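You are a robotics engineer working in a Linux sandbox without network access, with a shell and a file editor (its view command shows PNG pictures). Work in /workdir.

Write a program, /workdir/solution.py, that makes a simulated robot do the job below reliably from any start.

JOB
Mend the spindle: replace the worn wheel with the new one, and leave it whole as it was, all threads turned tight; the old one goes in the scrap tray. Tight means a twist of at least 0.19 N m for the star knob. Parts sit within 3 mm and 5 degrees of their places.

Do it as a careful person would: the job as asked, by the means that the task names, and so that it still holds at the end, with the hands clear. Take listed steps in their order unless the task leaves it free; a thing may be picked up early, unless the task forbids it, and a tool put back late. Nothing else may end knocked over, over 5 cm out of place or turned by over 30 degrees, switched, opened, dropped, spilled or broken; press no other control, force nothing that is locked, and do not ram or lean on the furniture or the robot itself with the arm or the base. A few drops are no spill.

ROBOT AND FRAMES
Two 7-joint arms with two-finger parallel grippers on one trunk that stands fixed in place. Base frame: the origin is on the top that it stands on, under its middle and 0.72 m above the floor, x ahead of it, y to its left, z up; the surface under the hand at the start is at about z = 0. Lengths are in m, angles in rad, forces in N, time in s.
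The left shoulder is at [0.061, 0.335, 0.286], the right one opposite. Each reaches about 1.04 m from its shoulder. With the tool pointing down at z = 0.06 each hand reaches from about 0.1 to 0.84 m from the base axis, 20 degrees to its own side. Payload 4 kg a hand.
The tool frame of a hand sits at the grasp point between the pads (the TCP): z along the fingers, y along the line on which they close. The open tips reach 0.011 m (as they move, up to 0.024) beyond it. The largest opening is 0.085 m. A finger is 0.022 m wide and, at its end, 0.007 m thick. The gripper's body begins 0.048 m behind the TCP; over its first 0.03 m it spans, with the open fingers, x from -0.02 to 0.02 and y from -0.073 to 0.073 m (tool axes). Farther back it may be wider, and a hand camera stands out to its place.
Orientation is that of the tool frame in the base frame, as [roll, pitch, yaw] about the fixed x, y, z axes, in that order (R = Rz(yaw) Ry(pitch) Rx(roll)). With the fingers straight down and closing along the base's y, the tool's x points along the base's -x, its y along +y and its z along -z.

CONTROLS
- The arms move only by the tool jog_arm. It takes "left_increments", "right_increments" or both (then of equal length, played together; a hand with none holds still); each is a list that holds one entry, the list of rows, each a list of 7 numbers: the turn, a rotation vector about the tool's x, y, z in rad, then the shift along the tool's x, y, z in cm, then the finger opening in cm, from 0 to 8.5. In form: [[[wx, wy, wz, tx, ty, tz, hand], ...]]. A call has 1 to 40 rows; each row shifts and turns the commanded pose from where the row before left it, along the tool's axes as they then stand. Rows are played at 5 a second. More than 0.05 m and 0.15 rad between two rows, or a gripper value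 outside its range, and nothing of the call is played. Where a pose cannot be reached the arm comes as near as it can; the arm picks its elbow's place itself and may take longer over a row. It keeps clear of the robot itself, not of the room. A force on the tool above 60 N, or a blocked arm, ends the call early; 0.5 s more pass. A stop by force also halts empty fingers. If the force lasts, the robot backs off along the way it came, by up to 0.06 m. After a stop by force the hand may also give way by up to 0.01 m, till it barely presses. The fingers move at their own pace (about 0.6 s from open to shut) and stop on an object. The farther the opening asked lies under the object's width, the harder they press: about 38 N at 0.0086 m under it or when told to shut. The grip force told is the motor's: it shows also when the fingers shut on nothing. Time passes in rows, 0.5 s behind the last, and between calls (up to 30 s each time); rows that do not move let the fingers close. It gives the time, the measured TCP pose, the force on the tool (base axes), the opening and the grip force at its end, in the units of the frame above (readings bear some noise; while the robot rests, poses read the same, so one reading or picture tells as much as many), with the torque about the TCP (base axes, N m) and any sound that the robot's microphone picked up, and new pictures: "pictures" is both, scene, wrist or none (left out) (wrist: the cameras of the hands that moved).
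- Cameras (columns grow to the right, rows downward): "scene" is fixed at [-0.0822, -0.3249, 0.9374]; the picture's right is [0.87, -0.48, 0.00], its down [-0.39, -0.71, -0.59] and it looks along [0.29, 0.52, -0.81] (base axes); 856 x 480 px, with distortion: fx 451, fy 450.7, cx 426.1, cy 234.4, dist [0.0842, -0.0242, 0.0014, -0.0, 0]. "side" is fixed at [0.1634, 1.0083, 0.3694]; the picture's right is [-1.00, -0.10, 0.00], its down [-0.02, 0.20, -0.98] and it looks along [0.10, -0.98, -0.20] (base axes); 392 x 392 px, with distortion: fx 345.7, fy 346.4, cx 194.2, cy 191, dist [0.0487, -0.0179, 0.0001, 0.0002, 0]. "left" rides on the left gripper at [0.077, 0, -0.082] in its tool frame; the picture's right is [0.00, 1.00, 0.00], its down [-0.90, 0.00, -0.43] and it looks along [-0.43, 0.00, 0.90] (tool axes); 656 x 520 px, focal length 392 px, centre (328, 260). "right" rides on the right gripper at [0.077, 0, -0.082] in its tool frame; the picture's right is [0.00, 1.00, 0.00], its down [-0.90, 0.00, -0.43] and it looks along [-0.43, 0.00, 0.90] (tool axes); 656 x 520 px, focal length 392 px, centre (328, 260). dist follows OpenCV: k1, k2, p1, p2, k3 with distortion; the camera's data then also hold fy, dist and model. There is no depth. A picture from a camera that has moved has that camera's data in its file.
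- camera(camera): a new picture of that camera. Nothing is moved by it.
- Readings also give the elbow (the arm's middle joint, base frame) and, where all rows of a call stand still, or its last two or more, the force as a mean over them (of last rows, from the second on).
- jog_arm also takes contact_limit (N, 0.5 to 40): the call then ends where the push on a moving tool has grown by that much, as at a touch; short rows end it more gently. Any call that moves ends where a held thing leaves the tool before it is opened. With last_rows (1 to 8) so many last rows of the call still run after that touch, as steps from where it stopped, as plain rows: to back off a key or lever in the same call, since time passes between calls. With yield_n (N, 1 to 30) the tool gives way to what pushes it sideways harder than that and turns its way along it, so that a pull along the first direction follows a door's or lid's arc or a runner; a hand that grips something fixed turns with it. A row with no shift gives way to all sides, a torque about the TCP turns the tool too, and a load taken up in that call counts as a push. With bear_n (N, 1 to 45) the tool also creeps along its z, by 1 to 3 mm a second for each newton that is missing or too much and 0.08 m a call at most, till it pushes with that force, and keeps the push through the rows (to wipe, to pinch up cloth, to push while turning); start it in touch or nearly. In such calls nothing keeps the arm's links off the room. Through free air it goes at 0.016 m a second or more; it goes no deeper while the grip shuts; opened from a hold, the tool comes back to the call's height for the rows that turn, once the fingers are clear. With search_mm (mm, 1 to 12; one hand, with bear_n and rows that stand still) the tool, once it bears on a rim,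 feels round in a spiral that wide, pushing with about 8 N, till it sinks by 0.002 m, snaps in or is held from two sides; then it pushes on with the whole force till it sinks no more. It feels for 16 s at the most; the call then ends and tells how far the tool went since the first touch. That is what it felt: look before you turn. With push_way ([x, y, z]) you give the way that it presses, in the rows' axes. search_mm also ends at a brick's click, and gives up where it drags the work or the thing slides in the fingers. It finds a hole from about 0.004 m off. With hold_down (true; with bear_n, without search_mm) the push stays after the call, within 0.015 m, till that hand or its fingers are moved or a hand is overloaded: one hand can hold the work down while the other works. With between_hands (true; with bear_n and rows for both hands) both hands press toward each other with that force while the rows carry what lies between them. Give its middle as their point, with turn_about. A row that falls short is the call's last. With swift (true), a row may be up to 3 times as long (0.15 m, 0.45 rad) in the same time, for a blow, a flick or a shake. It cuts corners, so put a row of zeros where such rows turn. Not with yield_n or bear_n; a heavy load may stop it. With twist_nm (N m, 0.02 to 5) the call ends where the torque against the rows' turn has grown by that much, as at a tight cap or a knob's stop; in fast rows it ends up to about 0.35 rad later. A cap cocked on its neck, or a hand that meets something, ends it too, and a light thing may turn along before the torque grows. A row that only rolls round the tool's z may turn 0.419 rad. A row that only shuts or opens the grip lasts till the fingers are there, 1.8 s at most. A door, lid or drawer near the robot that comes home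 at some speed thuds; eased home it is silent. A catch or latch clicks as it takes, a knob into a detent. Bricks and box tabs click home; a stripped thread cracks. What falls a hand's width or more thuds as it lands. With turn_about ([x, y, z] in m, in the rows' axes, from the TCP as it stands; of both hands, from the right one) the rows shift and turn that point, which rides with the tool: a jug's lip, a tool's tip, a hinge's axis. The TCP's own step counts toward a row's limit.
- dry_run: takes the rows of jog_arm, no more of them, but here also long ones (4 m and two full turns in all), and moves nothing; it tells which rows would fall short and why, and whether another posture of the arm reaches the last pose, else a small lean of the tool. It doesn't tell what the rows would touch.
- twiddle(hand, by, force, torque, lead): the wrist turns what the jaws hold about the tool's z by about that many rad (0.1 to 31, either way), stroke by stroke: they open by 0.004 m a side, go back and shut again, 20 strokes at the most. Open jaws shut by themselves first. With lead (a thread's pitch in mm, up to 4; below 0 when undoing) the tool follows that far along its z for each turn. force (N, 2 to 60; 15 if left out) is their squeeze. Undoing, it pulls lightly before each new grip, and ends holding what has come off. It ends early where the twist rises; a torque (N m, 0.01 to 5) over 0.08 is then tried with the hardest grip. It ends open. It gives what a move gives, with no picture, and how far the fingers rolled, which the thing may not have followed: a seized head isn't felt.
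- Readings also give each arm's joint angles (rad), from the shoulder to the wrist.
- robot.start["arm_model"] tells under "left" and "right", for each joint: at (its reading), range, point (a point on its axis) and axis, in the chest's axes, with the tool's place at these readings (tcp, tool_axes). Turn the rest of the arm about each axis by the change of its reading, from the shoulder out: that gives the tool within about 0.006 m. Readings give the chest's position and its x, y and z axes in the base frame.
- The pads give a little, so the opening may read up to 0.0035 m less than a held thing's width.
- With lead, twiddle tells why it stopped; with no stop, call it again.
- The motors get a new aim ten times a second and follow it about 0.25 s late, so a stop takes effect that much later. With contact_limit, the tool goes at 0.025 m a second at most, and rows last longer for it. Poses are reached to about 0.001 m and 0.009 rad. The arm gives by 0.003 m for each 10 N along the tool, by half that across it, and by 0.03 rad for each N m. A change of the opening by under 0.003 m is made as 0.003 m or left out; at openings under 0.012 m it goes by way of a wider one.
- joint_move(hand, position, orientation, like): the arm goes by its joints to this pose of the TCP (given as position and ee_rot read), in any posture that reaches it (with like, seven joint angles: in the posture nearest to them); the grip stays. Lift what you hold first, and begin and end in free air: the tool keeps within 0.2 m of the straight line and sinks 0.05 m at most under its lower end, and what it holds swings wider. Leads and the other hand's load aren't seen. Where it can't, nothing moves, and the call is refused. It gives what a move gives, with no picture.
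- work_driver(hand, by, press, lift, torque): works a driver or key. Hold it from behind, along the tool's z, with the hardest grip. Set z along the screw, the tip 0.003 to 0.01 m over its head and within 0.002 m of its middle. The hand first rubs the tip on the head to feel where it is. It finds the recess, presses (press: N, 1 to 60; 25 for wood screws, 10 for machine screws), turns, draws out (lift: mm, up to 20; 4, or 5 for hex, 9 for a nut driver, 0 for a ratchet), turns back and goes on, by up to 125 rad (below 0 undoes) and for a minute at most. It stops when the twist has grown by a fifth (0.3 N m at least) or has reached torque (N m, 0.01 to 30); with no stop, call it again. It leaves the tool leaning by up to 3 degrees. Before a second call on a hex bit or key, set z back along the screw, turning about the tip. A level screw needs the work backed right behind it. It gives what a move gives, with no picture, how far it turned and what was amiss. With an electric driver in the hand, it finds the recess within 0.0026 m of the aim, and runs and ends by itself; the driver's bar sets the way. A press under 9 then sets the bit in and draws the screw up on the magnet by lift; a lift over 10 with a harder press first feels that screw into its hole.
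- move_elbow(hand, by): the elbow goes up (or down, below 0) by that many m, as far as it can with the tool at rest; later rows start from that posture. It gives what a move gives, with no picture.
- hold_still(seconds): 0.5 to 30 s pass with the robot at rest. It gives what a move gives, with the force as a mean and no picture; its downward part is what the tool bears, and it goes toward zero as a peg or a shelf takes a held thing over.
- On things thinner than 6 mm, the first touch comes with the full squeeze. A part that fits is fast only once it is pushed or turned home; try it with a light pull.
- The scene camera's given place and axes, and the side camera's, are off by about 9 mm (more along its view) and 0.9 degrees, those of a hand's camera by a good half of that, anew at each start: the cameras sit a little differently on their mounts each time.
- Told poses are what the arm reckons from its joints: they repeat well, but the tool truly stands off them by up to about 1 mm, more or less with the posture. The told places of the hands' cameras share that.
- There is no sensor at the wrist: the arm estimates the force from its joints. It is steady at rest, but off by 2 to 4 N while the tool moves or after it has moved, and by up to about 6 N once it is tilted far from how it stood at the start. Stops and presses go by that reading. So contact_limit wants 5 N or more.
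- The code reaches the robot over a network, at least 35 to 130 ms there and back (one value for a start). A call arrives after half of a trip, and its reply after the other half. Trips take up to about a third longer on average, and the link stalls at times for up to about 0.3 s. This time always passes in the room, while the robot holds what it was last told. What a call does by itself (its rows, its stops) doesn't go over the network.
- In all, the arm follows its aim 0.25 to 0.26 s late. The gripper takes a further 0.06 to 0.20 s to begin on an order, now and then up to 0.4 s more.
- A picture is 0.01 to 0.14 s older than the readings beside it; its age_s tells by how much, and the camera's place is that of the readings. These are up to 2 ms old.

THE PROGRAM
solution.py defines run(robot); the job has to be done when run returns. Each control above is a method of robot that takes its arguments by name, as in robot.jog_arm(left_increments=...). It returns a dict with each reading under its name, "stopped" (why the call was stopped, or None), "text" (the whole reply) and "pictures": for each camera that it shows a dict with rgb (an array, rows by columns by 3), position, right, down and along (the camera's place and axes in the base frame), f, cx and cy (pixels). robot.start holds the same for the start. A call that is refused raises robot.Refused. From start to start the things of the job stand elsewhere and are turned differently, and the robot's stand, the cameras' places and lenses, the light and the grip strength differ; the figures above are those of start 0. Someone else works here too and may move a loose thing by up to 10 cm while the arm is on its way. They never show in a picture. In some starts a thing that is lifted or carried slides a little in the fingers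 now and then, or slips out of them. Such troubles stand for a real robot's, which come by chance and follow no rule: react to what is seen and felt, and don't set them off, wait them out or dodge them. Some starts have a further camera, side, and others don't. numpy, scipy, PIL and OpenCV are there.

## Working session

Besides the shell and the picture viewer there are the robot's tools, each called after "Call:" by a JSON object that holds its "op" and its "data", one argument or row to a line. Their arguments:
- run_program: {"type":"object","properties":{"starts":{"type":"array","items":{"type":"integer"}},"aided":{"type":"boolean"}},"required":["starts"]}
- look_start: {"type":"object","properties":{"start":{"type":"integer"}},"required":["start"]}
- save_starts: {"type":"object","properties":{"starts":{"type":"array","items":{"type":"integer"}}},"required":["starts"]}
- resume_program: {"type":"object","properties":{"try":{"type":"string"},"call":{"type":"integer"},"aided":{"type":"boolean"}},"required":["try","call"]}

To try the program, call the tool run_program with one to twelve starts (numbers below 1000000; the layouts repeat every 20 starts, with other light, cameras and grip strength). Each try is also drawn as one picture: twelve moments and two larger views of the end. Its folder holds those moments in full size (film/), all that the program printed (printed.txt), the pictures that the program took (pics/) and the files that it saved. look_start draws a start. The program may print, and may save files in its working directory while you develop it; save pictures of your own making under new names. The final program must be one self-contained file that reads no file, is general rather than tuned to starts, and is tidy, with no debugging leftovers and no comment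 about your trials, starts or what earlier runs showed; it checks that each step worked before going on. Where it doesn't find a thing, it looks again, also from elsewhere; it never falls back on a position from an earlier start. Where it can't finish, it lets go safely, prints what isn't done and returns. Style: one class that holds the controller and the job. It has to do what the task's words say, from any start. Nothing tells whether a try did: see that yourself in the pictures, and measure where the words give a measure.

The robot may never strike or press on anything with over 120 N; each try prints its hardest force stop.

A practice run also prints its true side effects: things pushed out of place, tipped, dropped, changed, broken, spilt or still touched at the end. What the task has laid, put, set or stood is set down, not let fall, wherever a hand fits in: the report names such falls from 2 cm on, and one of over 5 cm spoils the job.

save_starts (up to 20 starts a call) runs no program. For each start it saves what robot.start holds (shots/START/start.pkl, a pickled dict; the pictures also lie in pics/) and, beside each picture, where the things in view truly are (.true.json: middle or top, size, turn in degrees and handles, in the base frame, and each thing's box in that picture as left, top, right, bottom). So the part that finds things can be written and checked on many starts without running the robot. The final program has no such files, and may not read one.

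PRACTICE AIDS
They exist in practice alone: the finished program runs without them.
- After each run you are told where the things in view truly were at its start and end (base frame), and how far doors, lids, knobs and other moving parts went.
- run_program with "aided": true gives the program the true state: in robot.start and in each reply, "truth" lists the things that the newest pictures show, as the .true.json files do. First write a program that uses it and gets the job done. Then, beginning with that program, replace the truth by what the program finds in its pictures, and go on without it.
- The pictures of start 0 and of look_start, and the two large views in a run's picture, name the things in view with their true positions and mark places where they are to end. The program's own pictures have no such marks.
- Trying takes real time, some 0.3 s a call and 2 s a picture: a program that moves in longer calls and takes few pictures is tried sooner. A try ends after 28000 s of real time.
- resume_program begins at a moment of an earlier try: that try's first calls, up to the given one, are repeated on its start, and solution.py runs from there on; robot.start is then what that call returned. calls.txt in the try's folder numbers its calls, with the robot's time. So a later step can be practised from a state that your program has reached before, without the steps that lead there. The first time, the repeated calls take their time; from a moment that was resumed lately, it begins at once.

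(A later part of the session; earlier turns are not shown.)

```bash
cd /workdir; ls; wc -l dev/main.py; sed -n 1,420p dev/main.py
```

```text
ana.py
dev
ev.sh
lst.py
m_scene0.png
m_scene1.png
m_scene2.png
m_side.png
mont.py
pics
pk.py
runs
shots
slips.py
solution.py
start0
v.png
v2.png
view.py
1314 dev/main.py
"""Mend the spindle: take it apart, scrap the worn wheel, fit the new one, screw it tight.

A stance is [x, y, z, yaw, tilt]: the TCP, the heading of the hand's camera side,
and the lean of the fingers about the line on which they close.
"""
from contextlib import suppress
from itertools import chain
from types import SimpleNamespace as Record

import cv2
import numpy as np
from scipy.optimize import least_squares
from scipy.spatial.transform import Rotation

HANDS = ('left', 'right')
UP = np.array([0.0, 0.0, 1.0])
SIDES = np.array([(1, 0), (0, 1), (-1, 0), (0, -1)])
CIRCLE = np.array([(np.cos(a), np.sin(a)) for a in np.arange(12) * np.pi / 6])
GOLDEN_ANGLE = np.pi * (3 - 5 ** 0.5)
UNSEEN, TABLE, GREY, RED, YELLOW, OTHER = range(6)
TABLE_TINT = np.array([0.19, -0.24])  # log(R/G) and log(B/G) of the table, against grey

# Heights count from a part's underside. profile: the radius and height of each round edge; rings:
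# those that show sharply from above; waist: where it is widest; seat: where it rests on the
# spindle; grip and width: the TCP's height and the opening that hold it upright.
KNOB = Record(name='star knob', colour=GREY, height=0.026, radius=0.021, reversible=False,
              profile=[(0.0062, 0), (0.012, 0), (0.012, 0.009), (0.0183, 0.0125), (0.0183, 0.025),
                       (0.012, 0.026), (0.0062, 0.026)],
              rings=[(0.01205, 0.026), (0.0062, 0.026)],
              dark=(2, 3, 4), credible=0.32, waist=0.0175, seat=0.078, grip=0.034, width=0.040)
FLANGE = Record(name='clamping flange', colour=YELLOW, height=0.013, radius=0.021, reversible=False,
                profile=[(0.00835, 0), (0.021, 0), (0.021, 0.004), (0.015, 0.004), (0.015, 0.013),
                         (0.00835, 0.013)],
                rings=[(0.01495, 0.013), (0.00835, 0.013), (0.02095, 0.004)],
                dark=(), credible=0.27, waist=0.002, seat=0.064, grip=0.0295, width=0.030)
WORN = Record(name='worn wheel', colour=GREY, height=0.036, radius=0.027, reversible=True,
              profile=[(0.00855, 0), (0.0169, 0), (0.0265, 0), (0.0265, 0.036), (0.0169, 0.036),
                       (0.00855, 0.036)],
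              rings=[(0.0264, 0.036), (0.0169, 0.036), (0.00855, 0.036)],
              dark=(), credible=0.2, waist=0.018, seat=0.028, grip=0.030, width=0.054)
NEW = Record(**{**vars(WORN), 'name': 'new wheel', 'colour': RED})
PARTS = (KNOB, FLANGE, WORN, NEW)

SHAFT_TOP = 0.092
THREAD_DEPTH = 0.0102
PITCH_MM = 1.75
TIGHT_NM = 0.45
PLATE_TOP, PLATE_HALF = 0.0105, np.array([0.065, 0.05])
TRAY_FLOOR = 0.004
TRAY_RIM = 0.025
LEAFLET_WIDTH, LEAFLET_DEPTH, LEAFLET_HEIGHT, LEAFLET_SLOPE = 0.42, 0.195, 0.265, 2.0

WIDE_OPEN = 0.085
WRIST_LENGTH, ELBOW_SWING = 0.31, 0.3
LOW, HOVER, HIGH = 0.08, 0.15, 0.40  # heights for carrying, for moving about and for looking
TOUCH_N = 8
SQUEEZE, PLAY = 0.012, 0.022  # how far under and over a part's width the jaws shut and open
TILT_RANGE = (-0.85, 1.15)  # how far the hand can lean with its fingertips at the table
ATTEMPTS = 12

CELL = 0.0025
GRID = np.stack(np.meshgrid(np.arange(-0.2, 0.8, CELL), np.arange(-0.75, 0.75, CELL),
                            indexing='ij'), axis=-1)


class SpindleMender:
    def __init__(self, robot):
        self.robot = robot
        self.reading = robot.start
        self.opening = {hand: WIDE_OPEN for hand in HANDS}
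        self.mount = {hand: np.zeros(6) for hand in HANDS}  # camera corrections: turn, shift
        self.shoulder, self.spin = {}, {}
        for hand in HANDS:
            model = robot.start['arm_model'][hand]
            self.shoulder[hand] = np.add(robot.start['chest position'], model['point'][1])
            self.spin[hand] = np.sign(model['axis'][0][2])
        self.hand = self.main = 'right'  # the hand in use, and the one that works the spindle
        self.held = None
        self.table = np.zeros(GRID.shape[:2], bool)  # cells seen bare
        self.top = np.any([np.linalg.norm(GRID - shoulder[:2], axis=-1) < 0.08
                           for shoulder in self.shoulder.values()], axis=0)  # all of the top
        self.inland = self.leeway = self.inset(self.top)
        self.spindle = self.plate = self.tray = self.leaflet = None
        self.place = {part.name: None if part is NEW else 'spindle' for part in PARTS}
        self.loose = {}  # the middle and the axis of each part that lies about
        self.failed = []  # stances in which a grip has just failed

    # ---------------------------------------------------------------- arm motion

    def tool(self):
        turn = Rotation.from_euler('xyz', self.reading[self.hand + '_ee_rot'])
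        return np.array(self.reading[self.hand + '_position'], float), turn.as_matrix()

    @staticmethod
    def attitude(stance):
        return Rotation.from_euler('ZXY', [stance[3], np.pi, stance[4]]).as_matrix()

    def polar(self, xy):
        """Bearing and distance of a place from the shoulder."""
        dx, dy = np.subtract(xy[:2], self.shoulder[self.hand][:2])
        return np.arctan2(dy, dx), np.hypot(dx, dy)

    def stance(self, z=None):
        """The present stance, its yaw unwrapped as the wrist is wound; or at another height."""
        position, axes = self.tool()
        roll = self.spin[self.hand] * self.reading[self.hand + '_joint angles'][6]
        wound = self.polar(position)[0] + roll
        yaw = wound + (np.arctan2(axes[0, 1], -axes[1, 1]) - wound + np.pi) % (2 * np.pi) - np.pi
        return np.array([*position[:2], position[2] if z is None else z, yaw,
                         np.arcsin(axes[2, 0])])

    def sweep(self, start, end, step=0.04):
        """Stances from start to end, in an arc round the shoulder."""
        start, end = np.array(start, float), np.array(end, float)
        first, last = ([*self.polar(stance), *stance[2:]] for stance in (start, end))
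        arc = abs(last[0] - first[0]) * max(first[1], last[1])
        length = np.linalg.norm([arc, last[1] - first[1], last[2] - first[2]])
        count = int(max(length / step, np.linalg.norm(end[3:] - start[3:]) / 0.12)) + 1
        way = np.linspace(first, last, count + 1)[1:]
        around = np.stack([np.cos(way[:, 0]), np.sin(way[:, 0])], axis=1)
        way[:, :2] = self.shoulder[self.hand][:2] + way[:, 1:2] * around
        return list(way)

    def drawn_back(self, stance, z):
        """The stance at height z or more: drawn back along empty fingers, straight up with a load."""
        way = -UP if self.held else self.attitude([*stance[:4], np.clip(stance[4], -0.6, 0.6)])[:, 2]
        return stance + np.r_[way * max(z - stance[2], 0) / way[2], 0, 0]

    def route(self, start, end, level):
        """Stances that rise from start to a level, cross above all that stands in the way and
        sink to end."""
        first, last = self.drawn_back(start, level), self.drawn_back(end, level)
        step = 0.02 if level < HOVER else 0.04
        across = np.array([first] + self.sweep(first, last, step))
        if level < HOVER:
            across[1:-1, 2] = level
        heights = across[:, 2] + [max(0.0, 0.015 - self.headroom(s, 0.02)) for s in across]
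        across[:, 2] = np.minimum(np.maximum.accumulate(heights),
                                  np.maximum.accumulate(heights[::-1])[::-1])
        corners = [start, *across, end]
        return [stance for a, b in zip(corners, corners[1:]) if not np.allclose(a, b)
                for stance in self.sweep(a, b, step + 0.005)]

    def rows(self, way):
        position, axes = self.tool()
        rows = []
        for stance in way:
            next_axes = self.attitude(stance)
            turn = Rotation.from_matrix(axes.T @ next_axes).as_rotvec()
            shift = axes.T @ (stance[:3] - position)
            rows.append([float(v) for v in (*turn, *shift * 100, self.opening[self.hand] * 100)])
            position, axes = stance[:3], next_axes
        return rows

    def in_reach(self, stance):
        """A quick test of the wrist's distance from the shoulder."""
        wrist = stance[:3] - WRIST_LENGTH * self.attitude(stance)[:, 2]
        return 0.26 < np.linalg.norm(wrist - self.shoulder[self.hand]) < 0.715

    def can_follow(self, way):
        rows = self.rows(way[::-(len(way) // 40 + 1)][::-1])
        try:
            return not rows or 'fall short' not in self.robot.dry_run(
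                **{self.hand + '_increments': [rows]})['text']
        except self.robot.Refused:
            return False

    def way_to(self, stance, slack=0.0):
        """A way to a stance, with that much reach to spare round it, or None. Loads go low."""
        if self.in_reach(stance) and self.over_table(stance):
            spare = [stance + [*(slack * side), 0, 0, 0] for side in SIDES if slack]
            for level in (LOW, HOVER) if self.held else (HOVER,):
                way = self.route(self.stance(), stance, level)
                if self.can_follow(way + spare):
                    return way
        return None

    def can_go(self, stance, slack=0.0):
        return self.way_to(stance, slack) is not None

    def elbow_room(self):
        """How far the elbow is from the table's far and side edges, where walls may stand."""
        return self.leeway[self.cells(self.reading[self.hand + '_elbow'])]

    def jog(self, rows, **options):
        """Plays rows, watching the elbow in between; returns why they were stopped, or None."""
        while rows:
            if self.elbow_room() < 0.12:
                with suppress(self.robot.Refused):
                    self.reading = self.robot.move_elbow(hand=self.hand, by=0.15)
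            leaning = self.tool()[1][2, 2] > -0.98 or np.abs(rows)[:, :2].sum() > 0.2
            count = max(int((self.elbow_room() - 0.06) / (0.08 if leaning else 0.03)), 2)
            count = 40 if options else count
            self.reading = self.robot.jog_arm(
                **{self.hand + '_increments': [rows[:count]]}, pictures='none', **options)
            if self.reading['stopped']:
                return self.reading['stopped']
            rows = rows[count:]
        return None

    def follow(self, way, **options):
        """Moves along a way that should be free, and checks that the hand got to its end."""
        if way:
            stop = self.jog(self.rows(way), **options)
            if stop or np.linalg.norm(self.tool()[0] - way[-1][:3]) > 0.01:
                raise RuntimeError(f'the {self.hand} hand stopped on its way: {stop or "no reach"}')

    def travel(self, stance):
        self.follow(self.way_to(stance) or self.route(self.stance(), stance, HOVER))

    def shift(self, stance, step=0.03, **options):
        self.follow(self.sweep(self.stance(), stance, step), **options)

    def settle(self, stance):
        """Brings the hand exactly to a stance close by; the arm overshoots very short steps."""
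        for _ in range(4):
            position, axes = self.tool()
            askew = Rotation.from_matrix(axes.T @ self.attitude(stance)).magnitude()
            miss = position - stance[:3]
            if np.linalg.norm(miss) < 0.0003 and askew < 0.005:
                break
            self.shift(stance + [*(0.5 * miss * (np.linalg.norm(miss) < 0.0015)), 0, 0], 0.02)

    def feel_to(self, stance):
        """Moves gently toward a stance till it touches something; returns the height reached."""
        self.jog(self.rows(self.sweep(self.stance(), stance, 0.005)), contact_limit=TOUCH_N)
        return self.tool()[0][2]

    def rise(self, z=HOVER, step=0.03):
        """Draws the hand back from the work, another way if the robot itself hinders that."""
        start = self.stance()
        if start[2] < z:
            ends = [self.drawn_back(start, z), self.stance(z)]
            ends += [self.stance(z) + [*(0.3 * (z - start[2]) * side), 0, 0, 0] for side in SIDES]
            ways = [self.sweep(start, end, step) for end in ends]
            self.follow(next((way for way in ways if self.can_follow(way)), ways[1]))

    def row(self, roll=0.0, advance=0.0):
        """A row that only turns about the fingers or moves along them."""
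        return [0.0, 0.0, roll, 0.0, 0.0, advance * 100, self.opening[self.hand] * 100]

    def set_jaws(self, opening):
        self.opening[self.hand] = min(opening, WIDE_OPEN)
        self.jog([self.row()] * 2)

    def jaws_span(self, width):
        return abs(self.reading[self.hand + '_grip_width'] - width) < 0.006

    def check_hold(self):
        if not self.jaws_span(self.held.width):
            raise RuntimeError(f'the {self.held.part.name} has left the fingers')

    def use(self, hand):
        """Changes hands, with the other one out of the way."""
        if hand != self.hand:
            self.travel(self.home())
            self.hand = hand

    def home(self):
        """A stance high up, as far to the hand's own side as the table goes."""
        shoulder = self.shoulder[self.hand]
        for bearing in np.sign(shoulder[1]) * np.arange(0.6, -0.9, -0.1):
            ahead = np.array([np.cos(bearing), np.sin(bearing)])
            home = np.array([*(shoulder[:2] + 0.3 * ahead), HIGH, bearing, 0.0])
            if self.over_table(home):
                break
        return home

    def go_home(self):
        """Parks the hand with its joints mid-range, so that it has room to move from there."""
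        self.jog(self.rows(self.sweep(self.stance(), self.stance(HIGH) * [1, 1, 1, 1, 0])))
        if self.tool()[0][2] < 0.75 * HIGH:
            raise RuntimeError(f'the {self.hand} hand does not get clear of the table')
        home = self.home()
        try:
            self.reading = self.robot.joint_move(
                hand=self.hand, position=home[:3].tolist(),
                orientation=Rotation.from_matrix(self.attitude(home)).as_euler('xyz').tolist(),
                like=[float(self.spin[self.hand] * home[3]), 0.0, 0.0, 1.5, 0.0, 1.6, 0.0])
        except self.robot.Refused:
            self.travel(home)

    # ---------------------------------------------------------------- room for the hand

    def hand_points(self, stance):
        """Points on the fingers, the gripper, its camera, the wrist and the load."""
        half = (self.held.width if self.held else self.opening[self.hand]) / 2
        finger = [(half - 0.008, 0.021), (half + 0.007, 0.021), (half + 0.014, -0.005),
                  (half + 0.026, -0.028), (0.073, -0.048), (0.04, -0.048), (0.015, -0.048)]
        body = [(0.04, -0.065), (0.068, -0.075), (0.093, -0.09), (-0.04, -0.08), (-0.06, -0.1)]
        points = [(x, side * y, z) for y, z in finger for side in (-1, 1) for x in (-0.012, 0.012)]
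        points += [(x, y, z) for y in np.linspace(-0.045, 0.045, 5) for x, z in body]
        points += [(*xy, z) for xy in 0.06 * CIRCLE for z in np.arange(-0.36, -0.12, 0.035)]
        if self.held:
            points += list(self.ring_points(self.held.part.profile, self.held.offset[None],
                                            self.held.axis[None], 12).reshape(-1, 3))
        return stance[:3] + np.array(points) @ self.attitude(stance).T

    @staticmethod
    def sag(part, rise):
        """How far a part reaches below its middle when its axis has that upward component."""
        return np.max([radius * np.sqrt(abs(1 - rise ** 2)) - (height - part.height / 2) * rise
                       for radius, height in part.profile], axis=0)

    @staticmethod
    def within(box, xy, inset=0.0):
        return np.all(abs((xy - box.centre) @ box.axes.T) < box.half - inset, axis=-1)

    def ground(self, xy, margin=0.0, apart_from=None):
        """The height of what stands at each of some places, with all things widened by margin."""
        columns = [(pose.middle[:2], pose.radius, pose.top)
                   for name, pose in self.loose.items() if name != apart_from]
        if self.spindle is not None:
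            columns += [(self.spindle, 0.018, SHAFT_TOP), (self.spindle, 0.021, NEW.seat)]
            columns += [(self.spindle, part.radius, part.seat + part.height)
                        for part in PARTS if self.place[part.name] == 'spindle']
        layers = [height * (np.linalg.norm(xy - centre, axis=-1) < radius + margin)
                  for centre, radius, height in columns]
        if self.plate:
            layers.append(PLATE_TOP * self.within(self.plate, xy, -margin))
        if self.tray:
            inside = self.within(self.tray, xy, 0.009 + margin)
            layers.append(np.where(inside, TRAY_FLOOR, TRAY_RIM)
                          * self.within(self.tray, xy, -0.003 - margin))
        if self.leaflet:
            back, aside = ((xy - self.leaflet.foot) @ self.leaflet.axes.T).T
            layers.append(np.minimum(LEAFLET_SLOPE * (back + margin), LEAFLET_HEIGHT + margin)
                          * (abs(aside) < self.leaflet.half + margin)
                          * (back < LEAFLET_DEPTH + margin))
        return np.max([np.zeros(len(xy)), *layers], axis=0)

    def headroom(self, stance, margin, apart_from=None):
        """How far the hand stands above the things on the table, these widened by margin."""
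        points = self.hand_points(stance)
        return np.min(points[:, 2] - self.ground(points[:, :2], margin, apart_from))

    @staticmethod
    def cells(xy):
        index = np.round((np.asarray(xy)[..., :2] - GRID[0, 0]) / CELL).astype(int)
        return tuple(np.moveaxis(np.clip(index, 0, np.subtract(GRID.shape[:2], 1)), -1, 0))

    @staticmethod
    def inset(mask):
        """For each cell, its distance from the mask's border."""
        return cv2.distanceTransform(mask.astype(np.uint8), cv2.DIST_L2, 5) * CELL

    @staticmethod
    def around(xy, radius):
        return np.linalg.norm(GRID - xy[:2], axis=-1) < radius

    def over_table(self, stance):
        """Whether the whole hand is over the top, and so clear of any wall behind it."""
        return np.all(self.inland[self.cells(self.hand_points(stance))] > 0.02)

    def elbow_out(self, stance):
        """Whether the elbow, which swings aside as the fingers lean, may pass the table's edge."""
        shoulder, fingers = self.shoulder[self.hand], self.attitude(stance)[:, 2]
        bearing = self.polar(stance[:3] - WRIST_LENGTH * fingers)[0]
        ahead, aside = Rotation.from_euler('z', bearing).as_matrix().T[:2]
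        elbow = shoulder + ELBOW_SWING * (ahead - np.clip(fingers @ aside / 0.35, -1, 1) * aside)
        return self.leeway[self.cells(elbow)] < 0.08

    def stances_at(self, point, offset, tilt, yaws=None, apart_from=None):
        """Stances that bring the tool's point offset to a point, or a little above it where the
        hand needs the room; each with a cost for being cramped or twisted, the cheapest first."""
        bearing = self.polar(point)[0]
        twists = (np.linspace(-2.1, 2.1, 15) if yaws is None
                  else (np.array(yaws) - bearing + np.pi) % (2 * np.pi) - np.pi)
        options = []
        for twist in twists[abs(twists) < 2.6]:
            stance = np.array([*point, bearing + twist, tilt])
            stance[:3] -= self.attitude(stance) @ offset
            lift = max(0.0, 0.003 - self.headroom(stance, 0.0, apart_from))
            stance[2] += lift
            if lift < 0.014 and self.in_reach(stance) and self.over_table(stance):
                cramped = sum(self.headroom(stance, m, apart_from) < 0.002 for m in (0.01, 0.025))
                cost = 0.3 * abs(twist) + cramped + 100 * lift + 12 * self.elbow_out(stance)
                options.append(Record(stance=stance, cost=cost))
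        return sorted(options, key=lambda option: option.cost)

    # ---------------------------------------------------------------- pictures

    def view_of(self, picture):
        """A picture with its camera, each pixel's colour class, and its edges."""
        rgb = picture['rgb'].astype(np.float32)
        view = Record(origin=np.array(picture['position'], float),
                      axes=np.array([picture[key] for key in ('right', 'down', 'along')], float),
                      focal=np.array([picture['f'], picture.get('fy', picture['f'])]),
                      centre=np.array([picture['cx'], picture['cy']]),
                      dist=picture.get('dist', (0, 0)), mount=np.zeros(6),
                      shade=cv2.GaussianBlur(np.sqrt(rgb), (0, 0), 0.8))
        logs = np.log(cv2.GaussianBlur(rgb, (0, 0), 1.2) + 1)
        tint = logs[..., [0, 2]] - logs[..., [1]]
        # The camera's colour cast is the one under which both grey and the table are common.
        counts = np.histogram2d(*tint[::2, ::2].reshape(-1, 2).T, 200, [(-1, 1)] * 2)[0]
        counts = cv2.GaussianBlur(counts, (0, 0), 2.5)
        paired = counts * np.roll(counts, np.round(-100 * TABLE_TINT).astype(int), axis=(0, 1))
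        tint -= (np.array(np.unravel_index(paired.argmax(), paired.shape)) + 0.5) / 100 - 1
        view.colour = np.select(
            [np.linalg.norm(tint - TABLE_TINT, axis=-1) < 0.13, np.linalg.norm(tint, axis=-1) < 0.17,
             tint[..., 1] < -0.48, tint[..., 0] > 0.38], [TABLE, GREY, YELLOW, RED], OTHER)
        return view

    def look(self):
        """A view from the camera of the hand in use, without the fingers and what they hold."""
        view = self.view_of(self.robot.camera(camera=self.hand)['pictures'][self.hand])
        view.mount = self.mount[self.hand]
        rows, columns = np.indices(view.colour.shape)
        if self.held or self.opening[self.hand] < WIDE_OPEN:
            view.colour[rows > (240 if self.held else 285)] = UNSEEN
        view.colour[(rows > 285) & (abs(columns - view.centre[0]) > 105)] = UNSEEN
        return view

    @staticmethod
    def project(view, points):
        """Pixels of points in the base frame; far off the picture for those outside its view."""
        local = (points - view.origin) @ view.axes.T - view.mount[3:]
        local = local @ Rotation.from_rotvec(view.mount[:3]).as_matrix()
        flat = local[..., :2] / np.maximum(local[..., 2:], 1e-6)
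        square = np.minimum(np.sum(flat ** 2, axis=-1, keepdims=True), 1.7)
```

```bash
cd /workdir; sed -n 420,900p dev/main.py
```

```text
        square = np.minimum(np.sum(flat ** 2, axis=-1, keepdims=True), 1.7)
        flat *= 1 + view.dist[0] * square + view.dist[1] * square ** 2
        return np.clip(flat * view.focal + view.centre, -1e4, 1e4)

    @staticmethod
    def sample(image, pixels, how=cv2.INTER_LINEAR):
        return cv2.remap(image, pixels.astype(np.float32), None, how)

    def plan(self, view, z):
        """The colour classes of a view, laid on the grid at height z, without the robot's feet
        and the leaflet."""
        colour = view.colour.astype(np.uint8)
        feet = [(self.shoulder[hand][:2], 0.065) for hand in HANDS] + [((0, 0), 0.06)]
        solids = [[(*xy, h) for xy in centre + radius * CIRCLE for h in (0, 0.12)]
                  for centre, radius in feet]
        if self.leaflet:
            solids.append([(*(self.leaflet.foot + [back, aside] @ self.leaflet.axes), h)
                           for aside in np.linspace(-1, 1, 9) * (self.leaflet.half + 0.005)
                           for h in np.linspace(0, LEAFLET_HEIGHT, 9)
                           for back in [h / LEAFLET_SLOPE - 0.005]])
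        for solid in solids:
            ahead = np.array(solid)[(solid - view.origin) @ view.axes[2] > 0.03]
            if len(ahead):
                outline = cv2.convexHull(self.project(view, ahead).astype(np.int32))
                cv2.fillConvexPoly(colour, outline, UNSEEN)
        points = np.dstack([GRID, np.full(GRID.shape[:2], z)])
        return self.sample(colour, self.project(view, points), cv2.INTER_NEAREST)

    @staticmethod
    def patches(mask, trim=3):
        """The connected patches of a mask, the largest first."""
        mask = cv2.morphologyEx(mask.astype(np.uint8), cv2.MORPH_OPEN, np.ones((trim, trim)))
        count, labels, stats, _ = cv2.connectedComponentsWithStats(mask)
        order = sorted(range(1, count), key=lambda k: -stats[k, cv2.CC_STAT_AREA])
        return [labels == k for k in order[:15]]

    def islands(self, view, z, colour, grounds=(TABLE,)):
        """The boxes round the patches of one colour that lie on such ground."""
        plan = self.plan(view, z)
        for patch in self.patches((plan == colour) & self.top):
            shore = (self.inset(~patch) > 0.008) & (self.inset(~patch) < 0.018)
            if np.mean(np.isin(plan[shore], grounds)) > 0.35:
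                centre, size, angle = cv2.minAreaRect(GRID[patch].astype(np.float32))
                axes = Rotation.from_euler('z', angle, degrees=True).as_matrix()[:2, :2].T
                yield Record(centre=np.array(centre), axes=axes, half=np.array(size) / 2)

    def note_table(self, view):
        """Adds the bare table that a view shows to the map of the top."""
        for patch in self.patches(self.plan(view, 0.0) == TABLE, 5):
            if patch.sum() * CELL ** 2 > 0.01:
                self.table |= patch
        outline = cv2.convexHull(np.argwhere(self.table | self.top)[:, ::-1].astype(np.int32))
        self.top = cv2.fillConvexPoly(np.zeros(self.top.shape, np.uint8), outline, 1) > 0
        self.inland = self.inset(self.top)
        self.leeway = self.inset(np.maximum.accumulate(self.top[::-1])[::-1])

    def find_spindle(self, view):
        """The spindle stands on a grey plate, with the knob's bright ring over the brass flange."""
        for box in self.islands(view, 0.01, GREY):
            if 0.04 < min(box.half) and max(box.half) < 0.11:
                found = self.measure(view, KNOB, box.centre, KNOB.seat, 0.04)
                if found is not None and np.any(
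                        self.plan(view, FLANGE.seat)[self.around(found, 0.03)] == YELLOW):
                    return found[:2]
        return None

    def find_plate(self):
        """The plate under the spindle is turned so that it covers the least bare table."""
        bare = GRID[self.table & self.around(self.spindle, 0.1)]
        boxes = [Record(centre=self.spindle, axes=np.array([(c, s), (-s, c)]), half=PLATE_HALF)
                 for c, s in ((np.cos(a), np.sin(a)) for a in np.arange(0, np.pi, 0.03))]
        return min(boxes, key=lambda box: self.within(box, bare, -0.005).sum())

    def find_leaflet(self, views):
        """The leaflet is the large grey patch; it leans back from the edge facing the spindle."""
        self.leaflet = None
        grey = np.any([self.plan(view, 0.0) == GREY for view in views], axis=0)
        patches = self.patches(grey & (self.inland > 0.03) & ~self.table
                               & ~self.around(self.spindle, 0.09))
        if not patches or patches[0].sum() * CELL ** 2 < 0.015:
            return None
        points = GRID[patches[0]]
        corners = cv2.approxPolyDP(cv2.convexHull(points.astype(np.float32)), 0.008, True)[:, 0]
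        edges = []
        for a, b in zip(corners, np.roll(corners, -1, axis=0)):
            length = np.linalg.norm(b - a)
            aside = (b - a) / length
            back = np.array([aside[1], -aside[0]])
            back *= np.sign(back @ (points.mean(axis=0) - a))
            facing = back @ (a - self.spindle) / np.linalg.norm((a + b) / 2 - self.spindle)
            edges.append((facing * length, Record(foot=(a + b) / 2, axes=np.array([back, aside]),
                                                  half=max(length / 2, LEAFLET_WIDTH - length / 2))))
        return max(edges, key=lambda edge: edge[0])[1]

    def find_tray(self, view):
        return next((box for box in self.islands(view, TRAY_RIM, YELLOW)
                     if 0.05 < min(box.half) < 0.067 and 0.06 < max(box.half) < 0.077), None)

    def find_loose(self, view, part):
        """The place of a part that lies somewhere on the table or in the tray, or None."""
        others = [pose.middle[:2] for name, pose in self.loose.items() if name != part.name]
        for box in self.islands(view, part.height / 2, part.colour, (TABLE, YELLOW)):
            if (0.5 < max(box.half) / part.radius < 1.7 and min(box.half) > 0.3 * part.radius
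                    and self.inland[self.cells(box.centre)] > 0.04
                    and all(np.linalg.norm(xy - box.centre) > 0.045 for xy in [*others, self.spindle])):
                return box.centre
        return None

    # ---------------------------------------------------------------- fitting round edges

    @staticmethod
    def ring_points(rings, bases, axes, count):
        """Points round each of a part's rings, for each of several poses."""
        first = np.cross(axes, [0.6, 0.8, 0.01])
        first /= np.linalg.norm(first, axis=-1, keepdims=True)
        angles = np.linspace(0, 2 * np.pi, count, endpoint=False)[:, None]
        spokes = np.cos(angles) * first[:, None] + np.sin(angles) * np.cross(axes, first)[:, None]
        return np.stack([(bases + height * axes)[:, None] + radius * spokes
                         for radius, height in rings], axis=1)

    def outline(self, view, part, bases, axes):
        """Pixels and normals along a part's rings, for each of several poses."""
        pixels = self.project(view, self.ring_points(part.rings, bases, axes, 36))
        along = np.roll(pixels, 1, axis=2) - np.roll(pixels, -1, axis=2)
        normals = along[..., ::-1] * [1, -1] / (np.linalg.norm(along, axis=-1)[..., None] + 1e-9)
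        return pixels.reshape(len(bases), -1, 2), normals.reshape(len(bases), -1, 2)

    @staticmethod
    def doubled(vectors):
        """Vectors at twice their angle and the square of their length: opposite ones agree."""
        x, y = np.moveaxis(vectors, -1, 0)
        return np.stack([x * x - y * y, 2 * x * y], axis=-1)

    def grain(self, view, faint):
        """The doubled normal of the edge at each pixel; short where the edge is faint."""
        smooth = cv2.GaussianBlur(view.shade, (0, 0), 1.0)
        slopes = np.stack([cv2.Sobel(smooth, cv2.CV_32F, *order) / 8
                           for order in ((1, 0), (0, 1))], axis=-1)
        strength = np.sum(slopes ** 2, axis=(2, 3)) + faint
        return self.doubled(slopes).sum(axis=2) / strength[..., None]

    def edges_near(self, view, pixels, normals):
        """The clearest edge across the outline near each of its points, and whether there is one."""
        steps = np.arange(-4, 4.1, 0.5)
        profile = self.sample(view.shade, pixels[:, None] + steps[:, None] * normals[:, None])
        slope = np.linalg.norm(profile[:, 2:] - profile[:, :-2], axis=-1)
        steps = steps[1:-1]
        best = np.clip(np.argmax(slope * np.exp(-(steps / 3.5) ** 2), axis=1), 1, len(steps) - 2)
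        before, peak, after = (slope[np.arange(len(best)), best + k] for k in (-1, 0, 1))
        fine = np.clip(0.5 * (before - after) / np.minimum(before - 2 * peak + after, -1e-6), -1, 1)
        inside = np.all((pixels > 5) & (pixels < np.subtract(view.shade.shape[1::-1], 6)), axis=1)
        return pixels + (steps[best] + 0.5 * fine)[:, None] * normals, inside & (peak > 0.25)

    def fit(self, view, part, pose_of, guesses, spread):
        """Picks the best of the guessed parameters of a part's pose and refines them on its edges.

        spread says how far each may stray from the middle guess where the picture leaves it open.
        """
        pixels, normals = self.outline(view, part, *pose_of(guesses))
        agreement = self.sample(self.grain(view, 0.05), pixels) * self.doubled(normals)
        values = guesses[np.argmax(np.sum(agreement, axis=(1, 2)))]
        expected = np.median(guesses, axis=0)

        def traced(values):
            return [a[0] for a in self.outline(view, part, *pose_of(values[None]))]

        def gaps(values):
            return np.sum((traced(values)[0] - edges) * normals, axis=1)

        for slack in (3.0, 2.0, 1.0, 0.7, 0.7):
            pixels, normals = traced(values)
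            edges, clear = self.edges_near(view, pixels, normals)
            weights = clear / np.hypot(1, gaps(values) / slack)
            values = least_squares(lambda v: np.r_[weights * gaps(v), (v - expected) / spread],
                                   values, x_scale=spread).x
        good = clear & (abs(gaps(values)) < 1.0)
        return Record(values=values, share=good.mean(), edges=edges, normals=normals, good=good)

    @staticmethod
    def upright(places):
        return places, np.tile(UP, (len(places), 1))

    @staticmethod
    def lattice(*axes):
        return np.stack(np.meshgrid(*axes, indexing='ij'), axis=-1).reshape(-1, len(axes))

    def fit_upright(self, view, part, xy, base, within, height_spread=1e-4):
        step = 1.5 * np.linalg.norm([*xy, base] - view.origin) / view.focal[0]
        across = np.linspace(-within, within, 2 * int(within / step) + 1)
        guesses = self.lattice(across + xy[0], across + xy[1], [base])
        return self.fit(view, part, self.upright, guesses, np.array([0.1, 0.1, height_spread]))

    def measure(self, view, part, xy, base, within):
        """The underside's middle of an upright part near xy, or None if it isn't there."""
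        fit = self.fit_upright(view, part, xy, base, within, 1e-4 if view.mount.any() else 0.003)
        return fit.values if fit.share > 0.55 else None

    def fit_height(self, view, part, xy, lowest, highest):
        """Fits how high an upright part is on the plumb line through xy."""
        guesses = self.lattice([-0.0007, 0, 0.0007], [-0.0007, 0, 0.0007],
                               np.arange(lowest, highest, 0.0005)) + [*xy, 0]
        return self.fit(view, part, self.upright, guesses, np.array([0.0002, 0.0002, 0.1]))

    def held_base(self):
        """The middle of the held part's underside."""
        position, axes = self.tool()
        return position + axes @ self.held.offset

    def note_grip(self):
        """Learns how an upright part sits in the fingers while it still stands at its height."""
        *xy, base = self.held_base()
        fit = self.fit_upright(self.look(), self.held.part, xy, base, 0.003)
        position, axes = self.tool()
        if fit.share > 0.4:
            self.held.offset = axes.T @ (fit.values - position)

    def note_slide(self):
        """Checks that the part is still held, and sees how far it has slid down in the fingers."""
        self.check_hold()
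        *xy, base = self.held_base()
        fit = self.fit_height(self.look(), self.held.part, xy, base - 0.012, base + 0.002)
        if fit.share > 0.4:
            self.held.offset[2] += base - fit.values[2]

    # ---------------------------------------------------------------- matching tumbled parts

    def strokes(self, view, part, middle, axes):
        """Short strokes along a part's edges and flanks, for each of several axes: their two ends
        in pixels, and whether they show."""
        bases = middle - axes * part.height / 2
        ray = (view.origin - middle) / np.linalg.norm(view.origin - middle)
        rings = self.ring_points(part.profile, bases, axes, 48)
        lines = [(rings, np.roll(rings, 1, axis=2))]
        spoke = np.cross(axes, ray)
        spoke /= np.linalg.norm(spoke, axis=-1, keepdims=True)
        for (radius, bottom), (upper, top) in zip(part.profile, part.profile[1:]):
            for side in (-radius, radius) if radius == upper else ():
                flank = np.linspace(bases + bottom * axes, bases + top * axes, 13, axis=1)
                flank += side * spoke[:, None]
                lines.append((flank[:, 1:], flank[:, :-1]))
        ends = np.concatenate([np.reshape(line, (2, len(axes), -1, 3)) for line in lines], axis=2)
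        sight = np.array([ends[0] - bases[:, None] + k * ray for k in (0.001, 0.003, 0.007, 0.012)])
        height = np.sum(sight * axes[:, None], axis=-1)
        solid = 0.99 * np.interp(height, *np.transpose(part.profile)[::-1], left=0, right=0)
        hidden = np.any(np.sum(sight ** 2, axis=-1) - height ** 2 < solid ** 2, axis=0)
        return self.project(view, ends), ~hidden

    def likeness(self, view, part, middles, axes):
        """How well a view shows a part's edges and colour, for each pair of an axis and a middle;
        and for each axis the length of the edges that should show, in mm."""
        centre = middles.mean(axis=(0, 1))
        origin = self.project(view, centre)
        scale = 0.001 * view.focal[0] / (view.axes[2] @ (centre - view.origin))
        spots = (self.project(view, middles) - origin) / scale
        ends, shows = self.strokes(view, part, centre, axes)
        ends = (ends - origin) / scale
        half, reach = int(abs(ends).max()) + 8, int(abs(spots).max()) + 2
        across = np.arange(-half - reach, half + reach + 1)
        evidence = np.dstack([-self.grain(view, 0.3), view.colour == part.colour,
                              -2 * np.log(view.shade.mean(axis=-1) + 1)])
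        evidence = self.sample(cv2.GaussianBlur(evidence, (0, 0), 1.5),
                               origin + scale * np.dstack(np.meshgrid(across, across)))
        runs = (ends[1] - ends[0]) * shows[..., None]
        lengths = np.linalg.norm(runs, axis=-1, keepdims=True)
        scores = []
        for axis, cells, weights in zip(axes, np.round(ends.mean(axis=0) + half).astype(np.int32),
                                        self.doubled(runs) / (lengths + 1e-9)):
            stencil = np.zeros((2 * half + 1, 2 * half + 1, 4), np.float32)
            for k in sorted(range(len(part.profile) - 1), reverse=bool(axis @ (centre - view.origin) > 0)):
                cv2.fillConvexPoly(stencil, cv2.convexHull(cells[48 * k:48 * k + 96]),
                                   (0, 0, 1, int(k in part.dark)))
            stencil -= cv2.GaussianBlur(stencil, (0, 0), 3)
            np.add.at(stencil[..., :2], (cells[:, 1], cells[:, 0]), weights)
            scores.append(self.sample(cv2.matchTemplate(evidence, stencil, cv2.TM_CCORR),
                                      spots + reach))
        return np.array(scores), lengths.sum(axis=1)[..., None]

    def match(self, views, part, middle):
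        """The middle and the axis at which views show a part near a point best, and how well."""
        axis = UP
        for wide, deep, step, count, cone in [(0.036, 0.022, 0.002, 200, -2),
                                              (0.008, 0.012, 0.001, 600, -2),
                                              (0.003, 0.003, 0.0005, 8000, 0.97)]:
            across, up = (np.arange(-size, size + step / 2, step) for size in (wide, deep))
            middles = middle + self.lattice(across, across, up).reshape(-1, len(up), 3)
            rise, turn = np.linspace(-1, 1, count), np.arange(count) * GOLDEN_ANGLE
            axes = np.c_[np.sqrt(1 - rise ** 2)[:, None] * np.c_[np.cos(turn), np.sin(turn)], rise]
            axes = axes[(axes @ axis > cone) & (rise > (-0.2 if part.reversible else -2))]
            scores, lengths = map(sum, zip(*(self.likeness(view, part, middles, axes)
                                             for view in views)))
            lowest = middles[..., 2] - self.sag(part, axes[:, 2])[:, None, None]
            support = self.ground(middles[:, 0, :2], part.radius)[:, None]
            possible = (lowest > -0.005) & (lowest < support + 0.005)
            for pose in self.loose.values():
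                possible &= np.linalg.norm(middles - pose.middle, axis=-1) > 0.015
            scores = np.where(possible, scores - 0.15 * lengths, 0)
            best, *where = np.unravel_index(scores.argmax(), scores.shape)
            middle, axis = middles[tuple(where)], axes[best]
        return middle, axis, scores.max() / lengths[best].item()

    # ---------------------------------------------------------------- finding things

    def lookouts(self, hands=HANDS):
        """Views of the table from high up, from one place after another."""
        for hand in sorted(hands, key=lambda hand: hand != self.hand):
            side = np.sign(self.shoulder[hand][1])
            for x, y, yaw, tilt in [(0.28, 0, 3.14, 0), (0.34, 0, 3.14, 0.35), (0.3, -0.17, 2.6, 0.2),
                                    (0.35, 0.25, 2.0, 0.2), (0.25, -0.05, 1.6, 0.0)]:
                self.use(hand)
                stance = np.array([x, side * y, HIGH, -side * yaw, tilt])
                if self.over_table(stance) and self.can_go(stance):
                    self.travel(stance)
                    yield self.look()

    def survey(self):
        """Finds the leaflet, the spindle, the tray and the new wheel."""
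        views = []
        self.table = np.zeros_like(self.table)
        for view in self.lookouts():
            views.append(view)
            self.note_table(view)
            if self.spindle is None:
                self.spindle = self.find_spindle(view)
            if len(views) < 2 or self.spindle is None:
                continue
            self.plate = self.find_plate()
            self.leaflet = self.find_leaflet(views)
            self.tray = self.first_in(views, self.find_tray)
            wheel = self.first_in(views, lambda view: self.find_loose(view, NEW))
            if self.tray and wheel is not None:
                self.put_on_map(NEW, np.r_[wheel, 0.0])
                return
        raise RuntimeError('the spindle, the tray or the new wheel is nowhere to be seen')

    @staticmethod
    def first_in(views, finder):
        return next((found for found in map(finder, views) if found is not None), None)

    def put_on_map(self, part, base, axis=None):
        """Notes where a part lies about; without an axis it stands upright."""
        tumbled, axis = axis is not None, UP if axis is None else axis
        middle = base + axis * part.height / 2
        self.loose[part.name] = Record(
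            base=base, middle=middle, axis=axis, tumbled=tumbled,
            radius=part.radius + 0.004 * tumbled, top=middle[2] + self.sag(part, -axis[2]))
        self.place[part.name] = 'tray' if self.within(self.tray, middle[:2], 0.015) else 'table'

    def choose_main_hand(self):
        """The hand that is best placed for the spindle, and if possible for the tray and wheel."""
        def awkwardness(hand):
            far = [np.linalg.norm(xy - self.shoulder[hand][:2])
                   for xy in (self.spindle, self.tray.centre, self.loose[NEW.name].base[:2])]
            return (abs(far[0] - 0.42) + 5 * (not 0.29 < far[0] < 0.6)
                    + sum(not 0.27 < distance < 0.66 for distance in far[1:]))
        self.main = min(HANDS, key=awkwardness)

    def calibrate(self, hand):
        """Views the knob from several sides, to find both the spindle's axis and how the camera
        really sits on the hand."""
        self.use(hand)
        bearing = self.polar(self.spindle)[0]
        sightings = []
        for z, twist, aside in [(0.27, 0, 0), (0.22, -1.6, 0.04), (0.125, -1.6, 0), (0.22, 1.6, -0.04),
                                (0.125, 1.6, 0), (0.19, 0, 0), (0.115, 0, 0)]:
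            stance = np.array([*self.spindle, z, bearing + twist, 0.0])
            stance[:3] += aside * self.attitude(stance)[:, 1]
            if not self.can_go(stance):
                continue
            self.travel(stance)
            view = self.look()
            fit = self.fit_upright(view, KNOB, self.spindle, KNOB.seat, 0.018, 0.01)
            if fit.share > 0.55:
                sightings.append((view, fit))
                if len(sightings) == 1:
                    self.spindle = fit.values[:2]
        if len(sightings) < 4:
            raise RuntimeError('the star knob could not be made out')
        spread = np.array([0.01] * 3 + [0.005] * 3 + [0.1, 0.1, 0.001])
        expected = np.array([0] * 6 + [*self.spindle, KNOB.seat])

        def gaps(values):
            parts = [(values - expected) / spread]
            for view, fit in sightings:
                view.mount = values[:6]
                pixels = self.outline(view, KNOB, *self.upright(values[None, 6:]))[0][0]
                parts.append(0.3 * np.sum((pixels - fit.edges) * fit.normals, axis=1)[fit.good])
            return np.concatenate(parts)

        values = least_squares(gaps, expected, x_scale=spread).x
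        # The last view is from where parts are put on, so what it still errs by cancels there.
        view = sightings[-1][0]
        view.mount = self.mount[self.hand] = values[:6]
        self.spindle = self.fit_upright(view, KNOB, values[6:8], KNOB.seat, 0.003).values[:2]

    def at_spindle(self, z):
        return np.array([*self.spindle, z, self.polar(self.spindle)[0], 0.0])

    def height_on_spindle(self, part):
        """How far above its seat the hand's camera sees a part on the spindle, or None."""
        view = self.look()
        fit = self.fit_height(view, part, self.spindle, part.seat - 0.003, SHAFT_TOP + 0.003)
        if fit.share > 0.45 and np.linalg.norm(fit.values[:2] - self.spindle) < 0.003:
            return fit.values[2] - part.seat
        return None

    def inspect_spindle(self, part):
        self.use(self.main)
        self.travel(self.at_spindle(HOVER))
        return self.height_on_spindle(part)

    def overlook(self, xy):
        """A view of a place and what is round it, past whatever the hand holds; or None."""
        for height in (0.25, 0.19):
            for option in self.stances_at(np.r_[xy, 0.0], np.array([0.04, 0, height]), 0.0)[:4]:
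                if self.can_go(option.stance):
                    self.travel(option.stance)
                    return self.look()
        return None

    def locate_tray(self):
        view = self.overlook(self.tray.centre)
        for view in chain([view] if view else [], self.lookouts([self.hand])):
            tray = self.find_tray(view)
            if tray:
                self.tray = tray
                return

    def views_round(self, point):
        """Close, slanting views of a point from several sides, by whichever hand can get them."""
        def awkwardness(hand):
            far = np.linalg.norm((point - self.shoulder[hand])[:2])
            return abs(far - 0.42) + 0.1 * (hand != self.hand) + (not self.mount[hand].any())

        for hand in sorted(HANDS, key=awkwardness):
            self.use(hand)
            self.opening[hand], views, yaws = WIDE_OPEN, [], []
            for option in chain(*(self.stances_at(point, np.array([-0.06, 0, 0.14]), tilt)
                                  for tilt in (0.0, 0.3))):
                if (len(views) < 3 and all(abs(option.stance[3] - yaw) > 1.3 for yaw in yaws)
                        and self.can_go(option.stance)):
                    self.travel(option.stance)
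                    views.append(self.look())
                    yaws.append(option.stance[3])
            if len(views) > 1:
                return views
        return []

    def examine(self, part, point):
        """Puts a part on the map if it lies near a point, in any pose; returns whether it does."""
        views = self.views_round(point)
        middle, axis, score = self.match(views, part, point) if views else (None, None, 0.0)
        if score < part.credible:
            return False
        base = middle - axis * part.height / 2
        floor = self.ground(base[None, :2])[0]
        level = self.measure(views[0], part, base[:2],
                             floor if abs(base[2] - floor) < 0.003 else base[2], 0.003)
        if axis[2] < 0.99 or level is None:
            self.put_on_map(part, base, axis)
        elif np.linalg.norm(level[:2] - self.spindle) < 0.003:
            self.place[part.name] = 'spindle'
        else:
            self.put_on_map(part, level)
        return True

    def leads(self, part, lost):
        """Points where a part may be: on the shaft, and where views from high up show its colour,
        above all on the open table and near where it was lost."""
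        for z in np.arange(SHAFT_TOP - 0.002, part.seat + 0.01, -0.04):
            yield np.r_[self.spindle, z]
        like, ruled_out = np.zeros_like(self.top), self.inland < 0.025
        for count, view in enumerate(self.lookouts()):
            self.tray = self.find_tray(view) or self.tray
            plan = self.plan(view, part.height / 2)
            like |= plan == part.colour
            ruled_out |= plan == TABLE
            ground = self.ground(GRID.reshape(-1, 2), 0.008).reshape(plan.shape)
            cost = np.linalg.norm(GRID - lost[:2], axis=-1) + 0.3 * (ground > 0)
            cost[(self.inset(like & ~ruled_out) < 0.006) | (ground > TRAY_RIM)] = np.inf
            for _ in range(3 if count else 0):
                best = np.unravel_index(cost.argmin(), cost.shape)
```

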